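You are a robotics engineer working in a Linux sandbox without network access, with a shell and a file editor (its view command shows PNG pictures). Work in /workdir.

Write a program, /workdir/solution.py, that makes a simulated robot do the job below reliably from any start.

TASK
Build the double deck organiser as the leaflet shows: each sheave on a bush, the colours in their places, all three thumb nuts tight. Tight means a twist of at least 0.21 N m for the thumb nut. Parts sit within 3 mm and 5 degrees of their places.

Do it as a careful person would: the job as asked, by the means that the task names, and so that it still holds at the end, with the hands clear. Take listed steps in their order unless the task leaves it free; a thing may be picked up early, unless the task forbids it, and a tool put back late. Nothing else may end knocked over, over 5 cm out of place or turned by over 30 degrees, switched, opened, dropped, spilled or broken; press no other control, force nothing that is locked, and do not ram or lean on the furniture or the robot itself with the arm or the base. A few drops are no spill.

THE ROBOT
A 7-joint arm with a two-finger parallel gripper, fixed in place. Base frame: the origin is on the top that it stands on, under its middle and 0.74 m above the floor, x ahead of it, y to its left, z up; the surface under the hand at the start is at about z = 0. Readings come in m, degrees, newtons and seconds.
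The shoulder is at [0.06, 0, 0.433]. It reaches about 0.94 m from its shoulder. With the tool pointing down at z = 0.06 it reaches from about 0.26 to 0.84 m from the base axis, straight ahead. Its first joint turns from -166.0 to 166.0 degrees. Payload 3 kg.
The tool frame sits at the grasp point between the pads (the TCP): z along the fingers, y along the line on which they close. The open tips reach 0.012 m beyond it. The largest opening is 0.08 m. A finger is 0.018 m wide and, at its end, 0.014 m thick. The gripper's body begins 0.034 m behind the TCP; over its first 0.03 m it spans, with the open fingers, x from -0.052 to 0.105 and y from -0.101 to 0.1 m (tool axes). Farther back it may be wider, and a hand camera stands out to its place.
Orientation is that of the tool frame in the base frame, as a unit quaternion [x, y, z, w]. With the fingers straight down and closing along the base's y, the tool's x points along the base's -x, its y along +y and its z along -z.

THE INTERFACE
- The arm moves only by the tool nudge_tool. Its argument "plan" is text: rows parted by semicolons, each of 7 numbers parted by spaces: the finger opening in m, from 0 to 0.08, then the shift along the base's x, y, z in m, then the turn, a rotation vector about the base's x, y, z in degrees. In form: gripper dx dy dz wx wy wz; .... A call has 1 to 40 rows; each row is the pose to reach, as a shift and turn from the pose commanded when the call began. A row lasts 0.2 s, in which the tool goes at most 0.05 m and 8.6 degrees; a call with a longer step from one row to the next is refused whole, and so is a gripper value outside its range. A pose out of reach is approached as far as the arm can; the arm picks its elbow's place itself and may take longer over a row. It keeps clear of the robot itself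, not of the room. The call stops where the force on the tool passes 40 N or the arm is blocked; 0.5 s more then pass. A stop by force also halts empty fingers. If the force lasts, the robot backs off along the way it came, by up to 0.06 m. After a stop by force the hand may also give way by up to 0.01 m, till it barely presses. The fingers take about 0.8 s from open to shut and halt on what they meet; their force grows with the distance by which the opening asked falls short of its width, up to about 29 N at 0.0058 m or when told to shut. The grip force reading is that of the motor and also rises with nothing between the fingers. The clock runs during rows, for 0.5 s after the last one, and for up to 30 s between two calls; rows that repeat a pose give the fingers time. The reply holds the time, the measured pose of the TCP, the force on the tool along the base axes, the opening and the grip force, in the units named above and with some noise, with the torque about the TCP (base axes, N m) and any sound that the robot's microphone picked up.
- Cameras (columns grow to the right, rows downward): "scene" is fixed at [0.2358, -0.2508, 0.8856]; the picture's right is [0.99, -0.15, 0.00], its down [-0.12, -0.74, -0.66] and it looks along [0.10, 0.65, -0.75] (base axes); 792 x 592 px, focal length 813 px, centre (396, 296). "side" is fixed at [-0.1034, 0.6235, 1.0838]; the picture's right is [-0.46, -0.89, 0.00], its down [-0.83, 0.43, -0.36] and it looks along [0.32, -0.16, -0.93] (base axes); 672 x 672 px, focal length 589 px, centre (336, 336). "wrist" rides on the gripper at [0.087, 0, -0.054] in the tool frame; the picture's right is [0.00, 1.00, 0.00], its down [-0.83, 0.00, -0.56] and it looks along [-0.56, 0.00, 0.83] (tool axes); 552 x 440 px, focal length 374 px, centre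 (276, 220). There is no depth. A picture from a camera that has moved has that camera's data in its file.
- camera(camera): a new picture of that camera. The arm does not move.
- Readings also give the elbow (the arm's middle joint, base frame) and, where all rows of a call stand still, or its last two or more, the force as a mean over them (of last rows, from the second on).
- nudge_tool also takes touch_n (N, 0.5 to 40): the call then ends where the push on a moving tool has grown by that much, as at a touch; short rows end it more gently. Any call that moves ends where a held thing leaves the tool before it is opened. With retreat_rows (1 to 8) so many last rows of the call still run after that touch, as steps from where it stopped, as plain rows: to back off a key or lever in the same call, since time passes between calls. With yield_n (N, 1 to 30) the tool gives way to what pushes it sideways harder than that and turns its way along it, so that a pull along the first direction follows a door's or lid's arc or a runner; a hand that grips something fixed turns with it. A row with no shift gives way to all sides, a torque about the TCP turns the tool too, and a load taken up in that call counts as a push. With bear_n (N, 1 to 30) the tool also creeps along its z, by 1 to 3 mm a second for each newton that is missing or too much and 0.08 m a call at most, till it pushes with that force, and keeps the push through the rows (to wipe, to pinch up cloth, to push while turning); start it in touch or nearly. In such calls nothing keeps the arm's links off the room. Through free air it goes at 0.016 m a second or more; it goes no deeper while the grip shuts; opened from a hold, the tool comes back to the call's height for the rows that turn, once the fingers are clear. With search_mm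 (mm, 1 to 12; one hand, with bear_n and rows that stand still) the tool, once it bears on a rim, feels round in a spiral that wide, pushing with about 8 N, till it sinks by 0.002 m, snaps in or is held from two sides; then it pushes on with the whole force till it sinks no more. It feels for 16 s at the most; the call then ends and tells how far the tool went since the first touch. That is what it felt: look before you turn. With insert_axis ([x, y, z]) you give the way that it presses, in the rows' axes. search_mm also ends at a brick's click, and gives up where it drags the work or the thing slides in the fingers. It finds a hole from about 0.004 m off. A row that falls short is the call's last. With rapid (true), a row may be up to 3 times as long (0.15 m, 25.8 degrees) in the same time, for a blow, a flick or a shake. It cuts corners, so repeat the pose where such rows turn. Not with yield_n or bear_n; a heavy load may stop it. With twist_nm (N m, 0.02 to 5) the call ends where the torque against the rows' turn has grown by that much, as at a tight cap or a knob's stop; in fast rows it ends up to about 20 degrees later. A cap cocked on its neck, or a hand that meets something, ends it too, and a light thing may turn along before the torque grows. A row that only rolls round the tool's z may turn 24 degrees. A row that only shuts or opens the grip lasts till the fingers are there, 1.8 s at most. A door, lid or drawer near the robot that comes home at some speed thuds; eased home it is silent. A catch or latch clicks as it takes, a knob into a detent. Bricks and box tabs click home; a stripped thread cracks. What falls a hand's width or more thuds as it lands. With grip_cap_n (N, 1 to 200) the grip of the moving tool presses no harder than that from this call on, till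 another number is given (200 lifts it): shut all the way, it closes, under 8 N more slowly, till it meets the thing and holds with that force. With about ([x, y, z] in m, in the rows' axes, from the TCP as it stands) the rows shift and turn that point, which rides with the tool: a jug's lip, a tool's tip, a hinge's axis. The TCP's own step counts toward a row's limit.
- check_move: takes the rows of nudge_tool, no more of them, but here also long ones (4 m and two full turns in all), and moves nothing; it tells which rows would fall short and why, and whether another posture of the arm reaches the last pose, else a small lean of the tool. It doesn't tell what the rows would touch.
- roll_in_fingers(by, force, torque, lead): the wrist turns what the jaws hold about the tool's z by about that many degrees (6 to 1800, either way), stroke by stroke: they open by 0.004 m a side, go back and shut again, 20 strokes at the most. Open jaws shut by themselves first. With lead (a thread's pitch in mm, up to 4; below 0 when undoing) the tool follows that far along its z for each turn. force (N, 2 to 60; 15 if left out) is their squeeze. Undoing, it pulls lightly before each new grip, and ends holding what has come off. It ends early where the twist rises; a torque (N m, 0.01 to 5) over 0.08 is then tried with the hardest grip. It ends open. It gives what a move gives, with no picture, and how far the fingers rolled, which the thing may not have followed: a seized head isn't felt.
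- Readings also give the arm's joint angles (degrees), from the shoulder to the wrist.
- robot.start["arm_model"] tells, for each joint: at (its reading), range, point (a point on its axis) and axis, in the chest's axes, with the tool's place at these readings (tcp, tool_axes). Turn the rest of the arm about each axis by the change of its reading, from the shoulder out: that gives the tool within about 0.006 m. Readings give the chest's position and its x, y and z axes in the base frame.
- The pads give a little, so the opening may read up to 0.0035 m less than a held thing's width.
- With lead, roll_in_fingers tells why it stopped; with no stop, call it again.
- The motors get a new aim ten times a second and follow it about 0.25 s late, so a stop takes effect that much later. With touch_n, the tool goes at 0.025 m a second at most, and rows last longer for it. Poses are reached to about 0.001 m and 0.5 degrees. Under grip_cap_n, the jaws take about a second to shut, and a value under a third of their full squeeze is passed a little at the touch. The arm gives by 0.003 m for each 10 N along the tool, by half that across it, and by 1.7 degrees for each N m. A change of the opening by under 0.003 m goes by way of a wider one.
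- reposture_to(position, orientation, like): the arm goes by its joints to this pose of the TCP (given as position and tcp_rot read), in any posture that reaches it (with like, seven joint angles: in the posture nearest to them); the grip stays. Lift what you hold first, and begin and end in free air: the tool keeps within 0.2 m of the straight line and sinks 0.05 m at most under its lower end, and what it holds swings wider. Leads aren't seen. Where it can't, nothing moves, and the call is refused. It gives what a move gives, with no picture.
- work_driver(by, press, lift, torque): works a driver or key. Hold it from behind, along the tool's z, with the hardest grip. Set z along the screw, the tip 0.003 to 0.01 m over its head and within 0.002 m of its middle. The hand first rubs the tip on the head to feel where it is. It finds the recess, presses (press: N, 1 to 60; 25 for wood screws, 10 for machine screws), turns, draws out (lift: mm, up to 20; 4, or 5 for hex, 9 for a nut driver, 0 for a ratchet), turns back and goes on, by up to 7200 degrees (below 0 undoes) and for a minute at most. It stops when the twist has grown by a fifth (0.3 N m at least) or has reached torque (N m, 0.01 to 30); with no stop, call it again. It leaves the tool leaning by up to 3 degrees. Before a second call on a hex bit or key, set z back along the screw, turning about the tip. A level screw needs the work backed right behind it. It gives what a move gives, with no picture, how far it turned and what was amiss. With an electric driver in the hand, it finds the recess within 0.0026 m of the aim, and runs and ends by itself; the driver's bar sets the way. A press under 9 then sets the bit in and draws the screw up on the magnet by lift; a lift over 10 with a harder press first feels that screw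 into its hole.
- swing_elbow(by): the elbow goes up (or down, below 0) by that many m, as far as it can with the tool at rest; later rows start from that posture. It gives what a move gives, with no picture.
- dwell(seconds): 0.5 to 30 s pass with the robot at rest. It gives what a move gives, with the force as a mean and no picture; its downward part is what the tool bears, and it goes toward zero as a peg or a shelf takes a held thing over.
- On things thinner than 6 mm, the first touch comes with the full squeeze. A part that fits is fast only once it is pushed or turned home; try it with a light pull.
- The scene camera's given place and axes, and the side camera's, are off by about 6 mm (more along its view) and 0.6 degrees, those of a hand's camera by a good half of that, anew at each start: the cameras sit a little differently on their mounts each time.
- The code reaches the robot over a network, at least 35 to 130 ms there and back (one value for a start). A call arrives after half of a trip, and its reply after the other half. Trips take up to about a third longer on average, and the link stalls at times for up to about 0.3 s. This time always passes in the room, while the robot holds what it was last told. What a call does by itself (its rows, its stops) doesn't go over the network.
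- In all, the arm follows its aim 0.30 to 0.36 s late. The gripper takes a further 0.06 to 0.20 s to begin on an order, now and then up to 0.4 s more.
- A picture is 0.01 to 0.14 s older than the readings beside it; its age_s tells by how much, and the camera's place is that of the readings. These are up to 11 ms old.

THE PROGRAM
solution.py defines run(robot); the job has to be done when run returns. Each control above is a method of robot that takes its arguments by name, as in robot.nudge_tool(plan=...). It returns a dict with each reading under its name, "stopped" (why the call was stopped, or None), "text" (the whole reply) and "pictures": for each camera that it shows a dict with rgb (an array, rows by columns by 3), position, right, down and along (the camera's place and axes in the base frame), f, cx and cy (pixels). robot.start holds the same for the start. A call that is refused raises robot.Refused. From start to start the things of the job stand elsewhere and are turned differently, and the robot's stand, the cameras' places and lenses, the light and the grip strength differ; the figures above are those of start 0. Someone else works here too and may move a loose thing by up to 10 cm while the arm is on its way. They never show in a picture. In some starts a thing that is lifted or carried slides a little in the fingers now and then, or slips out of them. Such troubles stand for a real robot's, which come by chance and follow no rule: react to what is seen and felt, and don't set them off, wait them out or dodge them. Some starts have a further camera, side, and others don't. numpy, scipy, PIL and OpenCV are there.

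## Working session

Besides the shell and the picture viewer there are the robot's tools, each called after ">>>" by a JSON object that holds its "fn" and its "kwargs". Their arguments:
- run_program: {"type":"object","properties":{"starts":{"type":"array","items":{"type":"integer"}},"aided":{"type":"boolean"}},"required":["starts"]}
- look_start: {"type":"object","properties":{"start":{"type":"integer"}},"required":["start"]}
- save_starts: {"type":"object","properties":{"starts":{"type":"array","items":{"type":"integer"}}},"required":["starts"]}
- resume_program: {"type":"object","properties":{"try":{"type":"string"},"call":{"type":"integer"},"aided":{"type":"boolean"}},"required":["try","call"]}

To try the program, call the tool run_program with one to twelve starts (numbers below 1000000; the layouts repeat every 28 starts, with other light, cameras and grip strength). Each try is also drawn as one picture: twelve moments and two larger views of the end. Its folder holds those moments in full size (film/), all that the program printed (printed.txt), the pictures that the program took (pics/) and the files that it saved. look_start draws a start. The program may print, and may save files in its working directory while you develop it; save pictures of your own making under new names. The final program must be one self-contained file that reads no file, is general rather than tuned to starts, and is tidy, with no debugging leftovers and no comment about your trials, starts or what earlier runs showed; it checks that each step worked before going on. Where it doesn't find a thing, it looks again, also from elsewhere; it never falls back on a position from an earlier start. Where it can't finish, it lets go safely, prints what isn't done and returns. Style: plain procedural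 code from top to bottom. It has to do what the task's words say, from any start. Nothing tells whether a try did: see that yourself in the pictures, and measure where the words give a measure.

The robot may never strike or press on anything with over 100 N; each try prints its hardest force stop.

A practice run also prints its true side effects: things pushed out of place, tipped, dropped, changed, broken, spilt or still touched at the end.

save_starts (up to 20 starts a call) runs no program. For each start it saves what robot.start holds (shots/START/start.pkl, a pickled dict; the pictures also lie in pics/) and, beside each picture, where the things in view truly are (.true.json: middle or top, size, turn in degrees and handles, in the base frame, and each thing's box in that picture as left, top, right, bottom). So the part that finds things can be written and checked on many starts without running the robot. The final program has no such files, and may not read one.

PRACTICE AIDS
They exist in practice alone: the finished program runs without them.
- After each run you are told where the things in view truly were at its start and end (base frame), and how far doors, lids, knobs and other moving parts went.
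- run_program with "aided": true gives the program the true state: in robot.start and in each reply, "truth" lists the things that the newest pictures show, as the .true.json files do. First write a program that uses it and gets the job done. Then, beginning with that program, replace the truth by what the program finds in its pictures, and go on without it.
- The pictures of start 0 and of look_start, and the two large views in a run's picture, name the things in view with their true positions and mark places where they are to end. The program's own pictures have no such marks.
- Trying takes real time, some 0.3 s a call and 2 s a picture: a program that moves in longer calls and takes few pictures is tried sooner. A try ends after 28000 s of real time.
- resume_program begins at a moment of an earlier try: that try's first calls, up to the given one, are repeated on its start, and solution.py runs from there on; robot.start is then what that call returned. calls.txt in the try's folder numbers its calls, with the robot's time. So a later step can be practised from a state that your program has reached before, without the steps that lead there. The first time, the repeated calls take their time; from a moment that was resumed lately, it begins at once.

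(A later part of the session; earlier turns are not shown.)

```bash
cd /workdir; cat src/d_cal.py src/e_parts.py
```

```text
# ---------------------------------------------------------------- camera mount and base

def match_features(views):
    """Features seen in two views each, as (view, view, pixels, pixels)."""
    sift = cv2.SIFT_create(900, contrastThreshold=0.02, enable_precise_upscale=True)
    found = []
    for view in views:
        points, looks = sift.detectAndCompute(cv2.cvtColor(view["rgb"], cv2.COLOR_RGB2GRAY),
                                              view["free"].astype(np.uint8))
        if len(points) > 10:
            found.append((view, np.array([point.pt for point in points]), looks))
    matches = []
    for n, (first, pixels1, looks1) in enumerate(found):
        for second, pixels2, looks2 in found[:n]:
            pairs = [(a.queryIdx, a.trainIdx) for a, b in cv2.BFMatcher().knnMatch(looks1, looks2, k=2)
                     if a.distance < 0.7 * b.distance]
            if len(pairs) > 5:
                i, j = np.array(pairs).T
                miss, points = cross_rays([(first, second, pixels1[i], pixels2[j])])
                good = (abs(miss) < 25) & (points[:, 2] > -0.05) & (points[:, 2] < 0.33)
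                matches.append((first, second, pixels1[i[good]], pixels2[j[good]]))
    return matches


def cross_rays(matches):
    """For each match: by how many pixels its two rays miss each other, and where they meet."""
    misses, points = [], []
    for first, second, pixels1, pixels2 in matches:
        a, b, baseline = rays(first, pixels1), rays(second, pixels2), second["eye"] - first["eye"]
        normal = np.cross(a, b)
        sine = np.linalg.norm(normal, axis=1) + 1e-9
        reach_a, reach_b = ((np.cross(baseline, ray) * normal).sum(axis=1) / sine ** 2 for ray in (b, a))
        misses.append(normal @ baseline / sine / np.hypot(reach_a, reach_b) * first["f"])
        points.append(first["eye"] + a * reach_a[:, None])
    return np.concatenate(misses), np.concatenate(points)


def on_base(base, points):
    return np.asarray(points) @ turn_z(base[2]).T + [base[0], base[1], 0.0]


def bed_outline(view, base):
    """Points of the bed's outline as this view sees it, and the same a little farther out."""
    eye = (view["eye"] - [base[0], base[1], 0.0]) @ turn_z(base[2])
    points, outward = [], []
    for axis, count in ((0, 10), (1, 24)):
        for sign in (-1, 1):
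            side = np.zeros((count, 3))
            side[:, axis] = sign * BED[axis]
            side[:, 1 - axis] = np.linspace(-1, 1, count) * (BED[1 - axis] - 0.004)
            side[:, 2] = BED_EDGE[0] if sign * eye[axis] > BED[axis] else BED_EDGE[1]
            points.append(side)
            outward.append(side + sign * 0.001 * np.eye(3)[axis])
    return on_base(base, np.concatenate(points)), on_base(base, np.concatenate(outward))


def edge_normals(view, points, outward):
    """Pixels of points on level edges, and the unit normals of those edges in the picture."""
    pixels = project(view, points)
    along = project(view, points + np.cross(UP, outward - points)) - pixels
    normals = along[:, ::-1] * [1, -1] / np.linalg.norm(along, axis=1)[:, None]
    return pixels, normals * np.sign(((project(view, outward) - pixels) * normals).sum(axis=1))[:, None]


def steepest(rises, steps):
    """Where each row of rises peaks, to a fraction of a step, and how high."""
    at = rises[:, 1:-1].argmax(axis=1) + 1
    before, peak, after = (rises[np.arange(len(at)), at + n] for n in (-1, 0, 1))
    fraction = np.clip(0.5 * (before - after) / np.minimum(before - 2 * peak + after, -1e-6), -1, 1)
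    return steps[at] + fraction * (steps[1] - steps[0]), peak


def find_bed_edges(view, base, reach):
    """Where the dark bed gives way to wood, near to where its outline is expected."""
    pixels, normals = edge_normals(view, *bed_outline(view, base))
    steps = np.arange(-reach - 1.5, reach + 1.6, 0.5)
    lines = pixels[:, None] + steps[:, None] * normals[:, None]
    red = sample(view["rgb"][..., 0], lines)
    rises = (red[:, 4:] - red[:, :-4]) / (red[:, 4:] + red[:, :-4] + 200.0)
    offsets, strength = steepest(rises, steps[2:-2])
    good = (strength > 0.05) & (sample(view["free"], lines).min(axis=1) > 0.99)
    return good, pixels + offsets[:, None] * normals, normals


def calibrate(views, matches, base):
    """Fit the error of the camera's mount and the base's pose to all views together."""
    scale = np.array([0.005] * 3 + [0.01] * 3)

    def feature_misses(mount):
        for view in views:
            place_camera(view, mount)
        return np.r_[cross_rays(matches)[0], 0.3 * mount / scale]

    def all_misses(values):
        misses = [0.5 * feature_misses(values[:6])]
        for view, (good, pixels, normals) in zip(views, edges):
            expected = project(view, bed_outline(view, values[6:9])[0])
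            misses.append((((pixels - expected) * normals).sum(axis=1) - values[9])[good])
        return np.concatenate(misses)

    mount = np.zeros(6)
    for tolerance in (3.0, 1.0, 0.3):
        mount = least_squares(feature_misses, mount, loss="cauchy", f_scale=tolerance, x_scale=scale, ftol=1e-4).x
    feature_misses(mount)
    spots = np.array([spot_base(view, base, 0.16, base[2] + np.arange(-3, 3.1), 0.001) for view in views[-5:]])
    values = np.r_[mount, np.median(spots[spots[:, 0] > 0.6 * spots[:, 0].max(), 1:], axis=0), 0.0]
    for reach in (6.0, 3.0, 2.0):
        edges = [find_bed_edges(view, values[6:9], reach) for view in views]
        values = least_squares(all_misses, values, loss="cauchy", f_scale=reach / 8, ftol=1e-5,
                               x_scale=np.r_[scale, 0.005, 0.005, 1.0, 1.0]).x
    misses = all_misses(values)[len(feature_misses(values[:6])):]
    return values[:6], values[6:9], np.count_nonzero(abs(misses) < 0.7)


def face_label(views, base):
    """The base's pose with its x toward the end that bears the orange label."""
    vote = 0.0
    for view in views:
        ends = [from_above(view, level_grid(on_base(base, [x, 0, 0]), (0.005, 0.016), 0.001, WOOD[2], base[2]))
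                for x in (LABEL_X, -LABEL_X)]
        if all(seen.all() for _, seen in ends):
            first, second = (np.median(rgb[..., 0] - rgb[..., 2]) for rgb, _ in ends)
            vote += np.clip((first - second) / (abs(first) + abs(second) + 1.0), -0.1, 0.1)
    return base + [0.0, 0.0, 0.0 if vote > 0 else 180.0]


# ---------------------------------------------------------------- finding the parts

def edge_field(views, grid):
    """Edges on a level grid, as doubled directions averaged over the views, and its colours."""
    cell = np.linalg.norm(grid[0, 1] - grid[0, 0])
    field, colour, count = np.zeros(grid.shape[:2], np.complex64), 0.0, 0.0
    for view in views:
        rgb, seen = from_above(view, grid)
        cells_per_pixel = (view["eye"][2] - grid[0, 0, 2]) / view["f"] / cell
        level = cv2.GaussianBlur(np.log(rgb + 25.0), (0, 0), 0.6 * max(cells_per_pixel, 1.0))
        dx, dy = (cv2.Sobel(level, -1, n, 1 - n, scale=max(cells_per_pixel, 1.0) / 8) for n in (1, 0))
        xx, yy, xy = (np.einsum("ijk,ijk->ij", a, b) for a, b in ((dx, dx), (dy, dy), (dx, dy)))
        seen = cv2.erode(seen.astype(np.uint8), np.ones((5, 5)))
        field += seen * (xx - yy + 2j * xy) / (xx + yy + 0.004)
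        colour, count = colour + rgb * seen[..., None], count + seen.astype(np.float32)
    count = np.maximum(count, 1.0)
    return field / count, colour / count[..., None]


def circle(radius, count=72):
    """Points and normals of a circle, as complex numbers."""
    normals = np.exp(2j * np.pi * np.arange(count) / count)
    return radius * normals, normals


def rectangle(half_length, half_width):
    along, across = np.linspace(-half_length, half_length, 48), np.linspace(-half_width, half_width, 24)
    points = np.r_[along + 1j * half_width, along - 1j * half_width, 1j * across + half_length, 1j * across - half_length]
    return points, np.r_[np.full(48, 1j), np.full(48, -1j), np.ones(24), -np.ones(24)]


def outline_score(field, cell, outline, yaw=0.0):
    """For each cell, how much of the outline, centred there, lies on edges that run its way."""
    turn = np.exp(1j * np.radians(yaw))
    points, normals = outline[0] * turn / cell, outline[1] * turn
    reach = int(abs(points).max()) + 2
    kernel = np.zeros((2 * reach + 1,) * 2, np.complex64)
    for right, down in ((0, 0), (0, 1), (1, 0), (1, 1)):
        x, y = np.floor(points.real) + right, np.floor(points.imag) + down
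        share = (1 - abs(points.real - x)) * (1 - abs(points.imag - y)) / len(points)
        np.add.at(kernel, (y.astype(int) + reach, x.astype(int) + reach), share * normals ** 2)
    return sum(cv2.filter2D(np.ascontiguousarray(part(field)), -1, np.ascontiguousarray(part(kernel)),
                            borderType=cv2.BORDER_CONSTANT) for part in (np.real, np.imag))


def peaks(score, spacing, least):
    """Rows and columns of the local maxima, best first."""
    rows, columns = np.nonzero((score == ndimage.maximum_filter(score, 2 * spacing + 1)) & (score > least))
    order = np.argsort(-score[rows, columns])
    return list(zip(rows[order], columns[order]))


def colour_at(colour, row, column, offsets):
    """Median colour at offsets, in cells, from a cell."""
    return np.median(sample(colour, np.dstack([column + offsets.real, row + offsets.imag]))[0], axis=0)


def sheave_colour(tone):
    """The name of a colour, given as a multiple of the table's."""
    hue = cv2.cvtColor((tone / tone.max()).astype(np.float32)[None, None], cv2.COLOR_RGB2HSV)[0, 0, 0]
    name = min(HUES, key=lambda colour: abs(wrap(hue - HUES[colour])))
    if tone.max() > (1.15 if name == "green" else 1.5) * tone.min():
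        return name
    return "white" if tone.mean() > 1.0 else "black"


def summit(score, grid, row, column):
    """Place of a peak, finer than the grid."""
    shift = np.zeros(2)
    if 0 < row < len(score) - 1 and 0 < column < len(score.T) - 1:
        lines = np.array([score[row, column - 1:column + 2], score[row - 1:row + 2, column]])
        shift = steepest(lines, np.arange(-1.0, 2.0))[0]
    return grid[row, column, :2] + shift * np.linalg.norm(grid[0, 1] - grid[0, 0])


def table_round(colour, row, column, offsets, reference):
    """The table's colour round a thing, and the share of its surroundings that is table."""
    ring = sample(colour, np.dstack([column + offsets.real, row + offsets.imag]))[0]
    alike = (np.linalg.norm(tint(ring) - reference, axis=1) < 0.16) & (ring.min(axis=1) > 15)
    return (np.percentile(ring[alike], 70, axis=0) if alike.any() else np.ones(3)), alike.mean()


def find_rings(views, centre, half, cell, reference):
    """Bushes, sheaves and nuts that lie flat on the table."""
    grid = level_grid(centre, half, cell, 0.0138)
    field, colour = edge_field(views, grid)
    found = []
    for kind, (radius, bore, _) in RINGS.items():
        rim, hole = (outline_score(field, cell, circle(r)).clip(0) for r in (radius - 0.0004, bore + 0.0002))
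        score = np.sqrt(rim * hole)
        for row, column in peaks(score, int(radius / cell), 0.45):
            table, share = table_round(colour, row, column, circle((radius + 0.014) / cell)[0], reference)
            tone = (colour_at(colour, row, column, circle((radius + bore) / 2 / cell)[0]) + 1.0) / table
            brass = tone[1] > 1.28 * tone[2]
            if share > 0.3 and (kind == "sheave" or brass == (kind == "bush")):
                found.append({"kind": kind, "name": sheave_colour(tone) + " sheave" if kind == "sheave" else kind,
                              "at": np.r_[summit(score, grid, row, column), 0.0], "yaw": 0.0, "lying": False,
                              "score": float(score[row, column])})
    return found


def plate_outline():
    holes = [(circle(PLATE_HOLE, 24)[0] + x, circle(PLATE_HOLE, 24)[1]) for x in STUDS]
    return tuple(np.concatenate(both) for both in zip(rectangle(*PLATE[:2]), *holes))


def find_plates(views, centre, half, cell, reference, yaws=range(0, 180, 2)):
    """Plates that lie level, on the rack or on the table."""
    found = []
    for rest in (RACK_TOP, 0.0):
        grid = level_grid(centre, half, cell, rest + PLATE[2] - 0.0003)
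        field, colour = edge_field(views, grid)
        scores = np.array([outline_score(field, cell, plate_outline(), yaw) for yaw in yaws])
        for row, column in peaks(scores.max(axis=0), int(0.02 / cell), 0.45):
            best = scores[:, row, column].argmax()
            turn = np.exp(1j * np.radians(yaws[best])) / cell
            table, share = table_round(colour, row, column, rectangle(0.11, 0.04)[0] * turn, reference)
            tone = np.mean(colour_at(colour, row, column, rectangle(0.085, 0.012)[0] * turn) / table)
            if share > 0.15:
                found.append({"kind": "plate", "name": "middle plate" if tone > 0.85 else "cover plate",
                              "at": np.r_[summit(scores[best], grid, row, column), rest], "yaw": float(yaws[best]),
                              "lying": False, "score": float(scores[best, row, column])})
    return found


def overlap(first, second):
    if first["kind"] == "plate":
        first, second = second, first
    offset = (first["at"] - second["at"]) @ turn_z(second["yaw"])
    if second["kind"] == "plate":
        return abs(offset[0]) < PLATE[0] and abs(offset[1]) < PLATE[1] + 0.004
    return np.hypot(*offset[:2]) < 0.8 * (RINGS[first["kind"]][0] + RINGS[second["kind"]][0])


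def sift_finds(job, found):
    """Keep the finds that lie on the open table; where two overlap, the clearer one."""
    kept = []
    for part in sorted(found, key=lambda p: -p["score"] - (p["kind"] == "plate")):
        from_base = abs((part["at"] - on_base(job["base"], [0, 0, 0])) @ turn_z(job["base"][2]))[:2]
        if (job["room"]["open"][cells(job["room"], part["at"])] and (from_base > WOOD[:2]).any()
                and (from_base < WORK_AREA).all() and not any(overlap(part, other) for other in kept)):
            kept.append(part)
    return kept
```

```bash
cd /workdir; cat src/f_room.py src/g_survey.py
```

```text
# ---------------------------------------------------------------- what stands in the way

def tint(rgb):
    """Colour without brightness."""
    level = np.log(np.asarray(rgb, np.float32) + 8.0)
    return np.stack([level[..., 1] - level[..., 0], level[..., 1] - level[..., 2]], axis=-1)


def table_tint(views, base):
    """The tint of the table, taken from round the base."""
    grid = level_grid(base, (0.2, 0.08), 0.004, 0.0, base[2])
    beside = (abs((grid - on_base(base, [0, 0, 0])) @ turn_z(base[2])) > np.add(WOOD, 0.015)).any(axis=2)
    pictures = [from_above(view, grid) for view in views]
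    return np.median(np.concatenate([tint(rgb[seen & beside]) for rgb, seen in pictures]), axis=0)


def long_patches(mask, pixels):
    _, patches, boxes, _ = cv2.connectedComponentsWithStats(mask)
    return mask * (np.hypot(boxes[:, cv2.CC_STAT_WIDTH], boxes[:, cv2.CC_STAT_HEIGHT]) > pixels)[patches]


def table_mask(view, reference):
    """Pixels that show bare table, smooth and of its tint in light or shade, or tape on it."""
    rgb = cv2.GaussianBlur(view["rgb"].astype(np.float32), (0, 0), 1.2)
    level = np.log(rgb + 25.0)
    rough = np.sqrt(sum((cv2.Sobel(level, -1, n, 1 - n, scale=1 / 8) ** 2).sum(axis=2) for n in (0, 1)))
    smooth = (rough < 0.035) & view["free"]
    off = tint(rgb) - reference
    alike = smooth & (np.linalg.norm(off, axis=2) < 0.08)
    if alike.mean() < 0.03:
        return alike
    off -= np.median(off[alike], axis=0)
    shade = np.log(rgb[..., 1] + 8.0) - np.log(np.median(rgb[..., 1][alike]) + 8.0)
    warm = 0.05 + 0.22 * (-shade).clip(0, 0.7)
    alike = smooth & (off[..., 0] > -warm) & (off[..., 0] < 0.08) & (abs(off[..., 1]) < 0.09) & (shade > -1.2)
    alike = cv2.morphologyEx((alike & (shade < 0.7)).astype(np.uint8), cv2.MORPH_OPEN, np.ones((5, 5)))
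    table = long_patches(alike, 70)
    hue = cv2.cvtColor(rgb / 255.0, cv2.COLOR_RGB2HSV)[..., 0]
    tape = long_patches(((redness(rgb) > 0.1) & (hue > 16) & (hue < 40)).astype(np.uint8), 100)
    return (table | (cv2.dilate(tape, np.ones((11, 11))) & cv2.morphologyEx(table, cv2.MORPH_CLOSE, np.ones((21, 21))))) > 0


def table_votes(views, points):
    """How many views see bare table through each point, and how many can tell at all."""
    table, seen = np.zeros((2, *points.shape[:2]), np.float32)
    for view in views:
        pixels = project(view, points)
        visible = sample(view["telling"], pixels) > 0.99
        table += visible * sample(view["table"], pixels)
        seen += visible
    return table, seen


def discount(views, points):
    """Pixels that show a known thing, the hull of these points, tell nothing of the table."""
    for view in views:
        ahead = points[(points - view["eye"]) @ view["axes"][:, 2] > 0.03]
        if len(ahead) > 2:
            hull = cv2.convexHull(project(view, ahead).round().astype(np.int32))
            cv2.fillConvexPoly(view["telling"], hull, 0)
            cv2.polylines(view["telling"], [hull], True, 0, 9)


def block(low, high, spacing):
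    """Points on the faces of a box."""
    axes = [np.linspace(a, b, 2 + int((b - a) / spacing)) for a, b in zip(low, high)]
    points = np.stack(np.meshgrid(*axes), axis=-1).reshape(-1, 3)
    return points[(np.isclose(points, low) | np.isclose(points, high)).any(axis=1)]


def drum(radius, low, high, spacing):
    """Points on the side of a cylinder about z."""
    ring = circle(radius, int(2 * np.pi * radius / spacing) + 1)[0]
    return np.array([[p.real, p.imag, z] for z in np.linspace(low, high, 2 + int((high - low) / spacing)) for p in ring])


def body(part):
    """Points on a part's surface, from the middle of its underside."""
    if part["kind"] == "plate":
        return block((-PLATE[0], -PLATE[1], 0), PLATE, 0.007) @ turn_z(part["yaw"]).T
    radius, _, height = RINGS[part["kind"]]
    if part["lying"]:
        return (drum(radius, -height / 2, height / 2, 0.005)[:, ::-1] + radius * UP) @ turn_z(part["yaw"]).T
    return drum(radius, 0, height, 0.005)


def rack_under(plate):
    """Points round the stretch of the rack on which a plate lies."""
    return block((-0.072, -0.036, 0), (0.072, 0.036, RACK_TOP), 0.03) @ turn_z(plate["yaw"]).T + plate["at"] * [1, 1, 0]


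def find_boards(views, matches):
    """The leaning leaflets: printed planes, with axes along the foot, up the slope and off the face."""
    misses, points = cross_rays(matches)
    points = points[(abs(misses) < 0.7) & (points[:, 2] > 0.02)]
    chance = np.random.default_rng(0)
    boards = []
    while len(points) > 25 and len(boards) < 3:
        trios = points[chance.integers(len(points), size=(3000, 3))]
        normals = np.cross(trios[:, 1] - trios[:, 0], trios[:, 2] - trios[:, 0])
        normals /= np.linalg.norm(normals, axis=1)[:, None] + 1e-12
        offsets = points[None] - trios[:, :1]
        on = (abs(np.einsum("ijk,ik->ij", offsets, normals)) < 0.003) & (np.linalg.norm(offsets, axis=2) < 0.25)
        on = on[(on.sum(axis=1) * (abs(abs(normals[:, 2]) - 0.5) < 0.25)).argmax()]
        if on.sum() < 25:
            break
        middle = np.median(points[on], axis=0)
        centroid = points[on].mean(axis=0)
        normal = np.linalg.svd(points[on] - centroid, full_matrices=False)[2][2]
        normal *= np.sign(normal[2])
        along = np.cross(UP, normal) / np.hypot(*normal[:2])
        slope = np.cross(normal, along)
        foot = centroid + along * ((middle - centroid) @ along) - slope * centroid[2] / slope[2]
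        steps = np.arange(-0.6, 0.6001, 0.002)
        strip = foot + steps[:, None] * along + np.arange(0.02, 0.11, 0.005)[:, None, None] * slope
        table, seen = table_votes(views, strip)
        beside = steps[table.sum(axis=0) > 0.3 * seen.sum(axis=0) - 0.1]
        ends = beside[beside < 0].max(initial=-0.6) + 0.003, beside[beside > 0].min(initial=0.6) - 0.003
        board = {"foot": foot, "axes": np.column_stack([along, slope, normal]), "ends": ends}
        if 0.25 < normal[2] < 0.75 and ends[1] - ends[0] > 0.1:
            boards.append(board)
        local = (points - foot) @ board["axes"]
        points = points[~on & ~((abs(local[:, 2]) < 0.03) & (local[:, 0] > ends[0]) & (local[:, 0] < ends[1]))]
    return boards


def find_walls(views, grid, bare):
    """Long straight edges of the table with wood beyond them, as (point, outward normal)."""
    wood = sum(seen * np.where(redness(rgb) > 0.15, 1.0, -1.0) for rgb, seen in (from_above(v, grid) for v in views)) > 0
    wide = cv2.morphologyEx(wood.astype(np.uint8), cv2.MORPH_OPEN, np.ones((25, 25)))
    rim = (wide > cv2.erode(wide, np.ones((3, 3)))) & (cv2.dilate(bare.astype(np.uint8), np.ones((9, 9))) > 0)
    points, table = grid[rim][:, :2], grid[bare][::20, :2]
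    chance = np.random.default_rng(0)
    walls = []
    for _ in range(4):
        if len(points) < 80:
            break
        pairs = points[chance.integers(len(points), size=(300, 2))]
        pairs = pairs[np.linalg.norm(pairs[:, 0] - pairs[:, 1], axis=1) > 0.01]
        normals = (pairs[:, 1] - pairs[:, 0])[:, ::-1] * [1, -1]
        normals /= np.linalg.norm(normals, axis=1)[:, None]
        on = abs(np.einsum("ijk,ik->ij", points[None] - pairs[:, :1], normals)) < 0.003
        on = on[on.sum(axis=1).argmax()]
        point = points[on].mean(axis=0)
        normal = np.linalg.svd(points[on] - point, full_matrices=False)[2][-1]
        normal *= np.sign(normal @ point)
        if on.sum() >= 80 and np.mean((table - point) @ normal > 0.01) < 0.01:
            walls.append((point, normal))
        points = points[~on]
    return walls


def board_heights(board, grid):
    """Height of a leaflet over each cell; -1 beside it."""
    offsets = grid - board["foot"]
    along, normal = offsets @ board["axes"][:, 0], board["axes"][:, 2]
    height = -(offsets @ normal) / normal[2]
    inside = (along > board["ends"][0]) & (along < board["ends"][1]) & (height > 0)
    return np.where(inside, np.minimum(height, BOARD_TOP), -1.0)


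def map_room(views, matches, base, reference):
    """The table as a grid, with the leaflets, the robot's stand and the walls."""
    for view in views:
        view["table"], view["telling"] = table_mask(view, reference), view["free"].astype(np.uint8)
    grid = level_grid(base, 0.66, CELL, 0.0)
    fixed = np.full(grid.shape[:2], -1.0, np.float32)
    for board in find_boards(views, matches):
        fixed = np.maximum(fixed, board_heights(board, grid), dtype=np.float32)
        face = block((board["ends"][0], 0, -0.001), (board["ends"][1], BOARD_TOP / board["axes"][2, 1], 0), 0.04)
        discount(views, face @ board["axes"].T + board["foot"])
    low, high = STAND
    fixed[((grid > low) & (grid < high))[..., :2].all(axis=2)] = high[2]
    discount(views, block(np.subtract(low, (0.03, 0.03, 0.06)), np.add(high, (0.03, 0.03, 0.0)), 0.05))
    table, seen = table_votes(views, grid)
    beyond = np.full(fixed.shape, -1.0)
    for point, normal in find_walls(views, grid, table > 0.3 * seen):
        beyond = np.maximum(beyond, (grid[..., :2] - point) @ normal)
    return {"grid": grid, "fixed": fixed, "beyond": beyond, "open": (fixed < 0) & (beyond < 0),
            "bare": table > 0.3 * seen}


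def map_other_things(room, views, base, parts):
    """Add whatever else stands on the table, as high as no view sees the table through it."""
    discount(views, on_base(base, block((-WOOD[0], -WOOD[1], 0), WOOD, 0.05)))
    discount(views, on_base(base, block((STUDS[2], -0.004, 0), (STUDS[0], 0.004, STUD_TOP), 0.05)))
    for part in parts:
        discount(views, body(part) + part["at"])
        if part["kind"] == "plate":
            discount(views, rack_under(part))
    table, seen = table_votes(views, room["grid"])
    covered = (table <= 0.3 * seen) & (seen > 1) & (cv2.erode(room["open"].astype(np.uint8), np.ones((11, 11))) > 0)
    levels, tops = np.arange(0.004, 0.125, 0.004), []
    for feet in np.array_split(room["grid"][covered], 1 + np.count_nonzero(covered) // 20000):
        table, seen = table_votes(views, feet[:, None] + levels[:, None] * UP)
        tops.append(0.004 * np.cumprod((table <= 0.2 * seen) & (seen > 1), axis=1).sum(axis=1))
    things = np.full(covered.shape, -1.0, np.float32)
    things[covered] = np.concatenate(tops)
    things[long_patches((things > 0.032).astype(np.uint8), 22) == 0] = -1.0
    room["fixed"] = np.maximum(room["fixed"], cv2.dilate(things, disc(2)))


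def disc(radius):
    return (np.hypot(*np.mgrid[-radius:radius + 1, -radius:radius + 1]) <= radius + 0.3).astype(np.uint8)


def cells(room, points):
    """Rows and columns of the room's grid under these points."""
    index = np.rint((points[..., :2] - room["grid"][0, 0, :2]) / CELL).astype(np.int32).clip(0, len(room["grid"]) - 1)
    return index[..., 1], index[..., 0]


# ---------------------------------------------------------------- looking round

def viewpoint(target, height, yaw, tilt):
    """The pose at which the camera, at this height, has the target in mid-picture."""
    axes = tool_axes([0, 0, 0, yaw, tilt])
    along = axes @ CAMERA_AXES[:, 2]
    eye = np.r_[target[:2], 0.0] + along * height / along[2]
    place = eye - axes @ CAMERA_IN_TOOL
    return np.r_[place, yaw_within_range(yaw, place), tilt]


def locate_base(job):
    """Rough place and line of the base, seen from close to the robot: (x, y, yaw)."""
    here = job["pose"]
    hints = [(0.0, *here[:2], 0.0)]
    for name, picture in job["reading"]["pictures"].items():
        if name != "wrist":
            view = {"rgb": picture["rgb"], "f": picture["f"], "centre": np.array([picture["cx"], picture["cy"]]),
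                    "eye": np.array(picture["position"]), "free": np.ones(picture["rgb"].shape[:2], bool),
                    "axes": np.column_stack([picture["right"], picture["down"], picture["along"]])}
            hints.append(spot_base(view, (0, 0), 0.8, range(0, 180, 9), 0.005))
    first = bearing(max(hints)[1:3])
    move(job, np.r_[here[:2], max(here[2], HIGH), here[3:]])
    move(job, np.r_[turn_z(bearing(here)) @ [NEAR, 0, HIGH], here[3:]])
    for swing in (0, 35, -35, 70, -70, 105, -105, 140, -140):
        angle = wrap(first + swing)
        pose = np.r_[turn_z(angle) @ [NEAR, 0, HIGH], angle, 5.0]
        if not (reachable(job, [pose]) and move(job, pose)):
            continue
        view = take_view(job)
        score, x, y, yaw = spot_base(view, turn_z(angle) @ [0.55, 0, 0], 0.42, range(0, 180, 6), 0.004)
        if score > 0.5:
            return np.array(spot_base(view, (x, y), 0.16, yaw + np.arange(-5, 6), 0.001)[1:])
    return None


def survey(job, base, looks):
    """Take pictures round the base. A look is (along, across, height, yaw, tilt), with
    along, across and yaw counted away from the robot."""
    along = turn_z(base[2])[:, 0]
    across = np.cross(UP, along)
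    along, across = (axis * np.copysign(1.0, axis[:2] @ base[:2]) for axis in (along, across))
    hand = np.cross(across, along)[2]
    views = []
    for a, b, height, yaw, tilt in looks:
        pose = viewpoint(np.r_[base[:2], 0.0] + a * along + b * across, height, bearing(across) + hand * yaw, tilt)
        if travel(job, pose) if "built" in job else reachable(job, [pose]) and move(job, pose):
            views.append(take_view(job))
    return views
```

```bash
cd /workdir; cat src/h_plan.py src/z_dev.py
```

```text
# ---------------------------------------------------------------- planning

def hand_points(opening):
    """Points on the fingers and between their tips, the gripper, its camera and the wrist."""
    finger = np.concatenate([block((-0.009, opening / 2, z - 0.012), (0.009, opening / 2 + thick, z), 0.006)
                             for z, thick in FINGER])
    return np.concatenate([finger, finger * [1, -1, 1], block((-0.008, -opening / 2, 0.01), (0.008, opening / 2, TIP), 0.008),
                           block(*CAMERA_BODY, 0.007) @ CAMERA_AXES.T + CAMERA_IN_TOOL,
                           *(block(low, high, 0.009) for low, high in HAND),
                           drum(0.046, -0.15, -0.105, 0.015), drum(0.055, -0.29, -0.15, 0.02)])


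def height_map(job, without=None):
    """How high everything stands but the part that is to be gripped; -1 over bare table."""
    room = job["room"]
    solids = job["built"] + [body(part) + part["at"] for part in job["parts"] if part is not without]
    if without is None or without["kind"] != "plate":
        solids += job["racks"]
    heights = np.full(room["fixed"].shape, -1.0, np.float32)
    for points in sorted(solids, key=lambda p: p[:, 2].max()):
        cv2.fillConvexPoly(heights, cv2.convexHull(np.column_stack(cells(room, points)[::-1])), points[:, 2].max())
    heights[room["beyond"] > WALL_GAP] = 9.0
    return np.maximum(heights, room["fixed"])


def with_margins(heights):
    return [cv2.dilate(heights, disc(round(margin / CELL))) + margin for margin in MARGINS]


def clearance(room, levels, points, poses):
    """For each pose, the widest margin by which these points of the tool keep off everything."""
    world = points.astype(np.float32) @ tool_axes(poses).astype(np.float32).transpose(0, 2, 1)
    world += poses[:, None, :3]
    under = np.ravel_multi_index(cells(room, world), levels[0].shape)
    passed = sum((world[..., 2] > level.take(under)).all(axis=1) for level in levels)
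    return np.r_[0.0, MARGINS][passed * (world[..., 2].min(axis=1) > 0.001)]


def in_sight(room, heights, eyes, target):
    points = target + np.linspace(0.05, 1.0, 60)[:, None, None] * (eyes - target)
    return (points[..., 2] > heights[cells(room, points)]).all(axis=0)


def arm_strain(poses):
    """How far the wrist would be outside the range in which the arm is at ease."""
    axes = tool_axes(poses)
    flange = poses[:, :3] - 0.21 * axes[..., 2] - SHOULDER
    inward = -flange + axes[..., 2] * (flange * axes[..., 2]).sum(axis=1, keepdims=True)
    distance = np.linalg.norm(flange + 0.088 * inward / np.linalg.norm(inward, axis=1, keepdims=True), axis=1)
    return np.maximum(0.25 - distance, distance - 0.68).clip(0)


def width_of(part):
    return 2 * (PLATE[1] if part["kind"] == "plate" else RINGS[part["kind"]][0])


def height_of(part):
    return PLATE[2] if part["kind"] == "plate" else RINGS[part["kind"]][2]


def grip_poses(part, tilt, along, aside):
    """Poses all round a part, or both ways along it, with the part so far off the jaws' middle."""
    yaws = part["yaw"] + np.arange(0.0, 360.0, 180.0 if part["kind"] == "plate" or part["lying"] else 5.0)
    yaws = yaw_within_range(yaws, part["at"])
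    yaws = yaws[abs(yaws - bearing(part["at"]) - np.mean(YAW_RANGE)) < np.ptp(YAW_RANGE) / 2]
    poses = np.column_stack([np.zeros((len(yaws), 3)), yaws, np.full(len(yaws), tilt)])
    tips = max(0.0018 - part["at"][2], -0.0005) if part["kind"] == "plate" else 0.003
    tips = height_of(part) if abs(aside) > 0.04 else tips
    pads = tips + 0.006 * np.cos(np.radians(tilt)) + 0.009 * abs(np.sin(np.radians(tilt)))
    pads = max(pads, width_of(part) / 2) if part["lying"] else pads
    level = tool_axes(poses * [1, 1, 1, 1, 0])
    poses[:, :3] = part["at"] + pads * UP - level @ [along, aside, 0.0] - tool_axes(poses) @ [0.0, 0.0, TIP - 0.006]
    return poses


def grip_offsets(part, awkward):
    """Where a part may be between the open jaws: (along, aside, opening, cost).
    Beyond the jaws, a finger tip comes down on top of it to draw it out."""
    width = width_of(part)
    slack = (0.08 - width) / 2 - 0.003
    alongs = (0.0, 0.012, -0.012, 0.024, -0.024) if part["kind"] == "plate" else (0.0, 0.004, -0.004)
    offsets = [(0.0, 0.006, 0.0), (0.0, 0.003, 0.5)]
    if awkward or part["kind"] == "plate":
        offsets += [(share * slack, 0.003, 1.5 + abs(share)) for share in (0.5, -0.5, 1.0, -1.0)]
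    if awkward and part["kind"] != "plate" and not part["lying"]:
        offsets += [(side * (0.0375 + width / 2), 0.0, 5.0) for side in (1, -1)]
    return [(along, aside, min(width + 2 * (gap + abs(aside)), 0.08), cost + 1.2 * abs(along) / max(alongs))
            for along in alongs for aside, gap, cost in offsets]


def grip_choices(job, part, tilts, offsets):
    """Ways to grip a part that keep clear of everything else, best first."""
    heights = height_map(job, part)
    levels, choices = with_margins(heights), []
    regrip = 6.0 if part["kind"] == "plate" else 2.0
    for along, aside, opening, cost in offsets:
        points = hand_points(opening)
        for tilt in tilts:
            poses = grip_poses(part, tilt, along, aside)
            margins = clearance(job["room"], levels, points, poses)
            eyes = poses[:, :3] + HOVER * UP + tool_axes(poses) @ CAMERA_IN_TOOL
            hidden = ~in_sight(job["room"], heights, eyes, part["at"] + height_of(part) * UP)
            lean = 2 - abs(tilt - 12) / 18 if part["lying"] else abs(tilt) / 20 + regrip * (tilt != 0)
            costs = (cost + 0.016 / margins.clip(1e-6) + lean + 3 * hidden + 80 * arm_strain(poses)
                     + abs(poses[:, 3] - job["pose"][3]) / 300)
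            choices += [{"cost": costs[n], "pose": poses[n], "opening": opening, "aside": aside, "hidden": hidden[n]}
                        for n in np.flatnonzero(costs < 25)]
    return sorted(choices, key=lambda choice: choice["cost"])


def way_is_clear(job, levels, points, stops):
    """A wide margin all the way; only its ends may be as tight as they are."""
    legs = []
    for start, goal in zip(stops, stops[1:]):
        length = np.linalg.norm(goal[:3] - start[:3]) + np.radians(abs(goal[3:] - start[3:])) @ [0.11, 0.25]
        legs.append(between(start, goal, np.linspace(0, 1, 2 + int(length / 0.012))))
    poses = np.concatenate(legs)
    margins = clearance(job["room"], levels, points, poses)
    needed = np.full(len(poses), MARGINS[-1])
    for end in (0, -1):
        needed[np.linalg.norm(poses[:, :2] - poses[end, :2], axis=1) < 0.04] = 0.0
    tight = max(min(margins[0], margins[-1]) - 0.0021, 0.001 * (margins[0] > 0))
    return (margins >= np.maximum(needed, tight)).all() and margins[-1] > 0


def find_way(job, goal, then=()):
    """Stops on the lowest clear way to a goal, turning over the base if there is no room elsewhere."""
    start = job["pose"]
    points = hand_points(job["reading"]["opening"])
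    if job["held"]:
        points = np.r_[points, job["held"]["points"]]
    levels = with_margins(height_map(job))
    asked = 0
    for rise in (0.0, 0.03, 0.07, 0.12, 0.18, 0.25):
        height = max(start[2], goal[2]) + rise
        first, last = (np.r_[pose[:2], height, pose[3:]] for pose in (start, goal))
        hubs = [np.r_[job["base"][:2] * share, height] for share in (1.0, 0.75)]
        for middle in [[], *([np.r_[hub, start[3:]], np.r_[hub, goal[3:]]] for hub in hubs)]:
            stops = [start, first, *middle, last, goal]
            stops = [stop for before, stop in zip(stops, stops[1:]) if abs(stop - before).max() > 1e-4] or [goal]
            if asked < 3 and way_is_clear(job, levels, points, [start, *stops]):
                if reachable(job, [*stops, *then]):
                    return stops
                asked += 1
    return None


def travel(job, goal, then=()):
    """Go to a goal from which the arm can go on through the poses in then. None if there is no way."""
    if job["reading"]["elbow"][2] < 0.5:
        job["reading"] = job["robot"].swing_elbow(by=0.25)
    stops = find_way(job, goal, then)
    return stops and all(move(job, stop, 0.03) for stop in stops)


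def go_to_best(job, choices, hover):
    """Go so high over the best of these choices that the arm can reach. None if there is none."""
    refused = []
    for choice in choices:
        pose = choice["pose"]
        if len(refused) < 8 and not any((abs(pose - other) < (0.04, 0.04, 0.04, 18, 10)).all() for other in refused):
            arrived = travel(job, shifted(pose, hover * UP), [pose] if hover else [])
            if arrived is not None:
                return choice if arrived else None
            refused.append(pose)
    return None


def view_choices(job, target, height, taken):
    """Poses with a free view of a place, best first, and unlike the views taken already."""
    heights = height_map(job)
    poses = np.array([viewpoint(target, height + rise, yaw, tilt)
                      for rise in (0.0, 0.06, 0.14) for yaw in range(0, 360, 15) for tilt in (0, 15, 30)])
    eyes = poses[:, :3] + tool_axes(poses) @ CAMERA_IN_TOOL
    good = ((clearance(job["room"], with_margins(heights), hand_points(job["reading"]["opening"]), poses) == MARGINS[-1])
            & in_sight(job["room"], heights, eyes, np.r_[target[:2], target[2] + 0.022]))
    turned = poses[:, 3] - np.degrees(np.arctan2(poses[:, 1], poses[:, 0])) - np.mean(YAW_RANGE)
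    costs = 10 * eyes[:, 2] + 80 * arm_strain(poses) + abs(poses[:, 3] - job["pose"][3]) / 150 + poses[:, 4] / 50
    for view in taken:
        costs += 30 * (0.6 * height - np.linalg.norm((eyes - view["eye"])[:, :2], axis=1)).clip(0)
    good &= abs(turned) < np.ptp(YAW_RANGE) / 2
    return [{"pose": poses[n]} for n in np.argsort(costs) if good[n]]


def clear_spots(job, part):
    """Places on the bare table with plenty of room for a part, nearest first."""
    room = job["room"]
    free = (height_map(job) < 0) & (cv2.morphologyEx(room["bare"].astype(np.uint8), cv2.MORPH_CLOSE, disc(20)) > 0)
    space = CELL * cv2.distanceTransform((free & room["open"]).astype(np.uint8), cv2.DIST_L2, 5)
    grid = room["grid"]
    score = (space.clip(0, 0.11 if part["kind"] == "plate" else 0.065)
             - 0.08 * np.linalg.norm(grid[..., :2] - 0.8 * job["base"][:2], axis=2)
             - 0.5 * (0.38 - np.linalg.norm(grid, axis=2)).clip(0))
    return [grid[cell] for cell in peaks(score, 20, -1.0)[:6] if space[cell] > 0.012 + abs(body(part)[:, :2]).max()]


# ---- dev only
import pickle as _pickle, time as _time
np.set_printoptions(suppress=True)
_N = [0]
_LOG = []
def trace(job, tag, **k):
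    _N[0] += 1
    big = {a: b for a, b in k.items() if a in ("view", "views", "room", "found", "part", "seen", "offset", "mount")}
    if big:
        def slim(v): return {a: b for a, b in v.items() if a not in ("table", "telling", "edges")}
        if "view" in big: big["view"] = slim(big["view"])
        if "views" in big: big["views"] = [[slim(v) for v in g] for g in big["views"]]
        if "room" in big: big["room"] = {a: (b.astype(np.float32) if b.dtype == float else b) for a, b in big["room"].items() if a != "grid"}
        _pickle.dump(dict(k, **big, truth=job["robot"].truth), open(f"d{_N[0]:03d}_{tag}.pkl", "wb"))
    print(f"#{_N[0]} {tag}", *(f"{a}={b}" for a, b in k.items() if a not in big), file=_LOG[0], flush=True)

class _Proxy:
    def __init__(s, r):
        s.r = r; s.start = r.start; s.Refused = r.Refused; s.n = 0; s.truth = r.start.get("truth"); s.t0 = _time.time()
    def __getattr__(s, name):
        f = getattr(s.r, name)
        def call(**k):
            s.n += 1
            r = f(**k)
            if isinstance(r, dict) and r.get("truth"): s.truth = r["truth"]
            if name == "check_move":
                t = r if isinstance(r, str) else r.get("text")
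                if "fall short" in t: print(f"  {s.n} check {t[:160]}", file=_LOG[0], flush=True)
            elif name != "camera":
                o = {a: b for a, b in k.items() if a != "plan"}
                rows = k.get("plan", "").count(";") + 1
                print(f"  {s.n} {name[:5]} {rows} {o or ''} t{r['clock']:.0f}/{_time.time() - s.t0:.0f} {r['position']} F{r['force']} o{r['opening']} j7 {r['joint angles'][6]:.0f} el {r['elbow'][2]:.2f}",
                      (r["stopped"] or "").replace("the force on the tool changed by as much as was asked; the commanded pose now lies on the row's line, as far along as the tool got","TOUCH"), *[f"{a}={r[a]}" for a in r if "sound" in a or "heard" in a], "OUT" * ("out of reach" in r["text"]), file=_LOG[0], flush=True)
            return r
        return call

_run = run
def run(robot):
    _LOG.append(open("log.txt", "w"))
    _run(_Proxy(robot))
```

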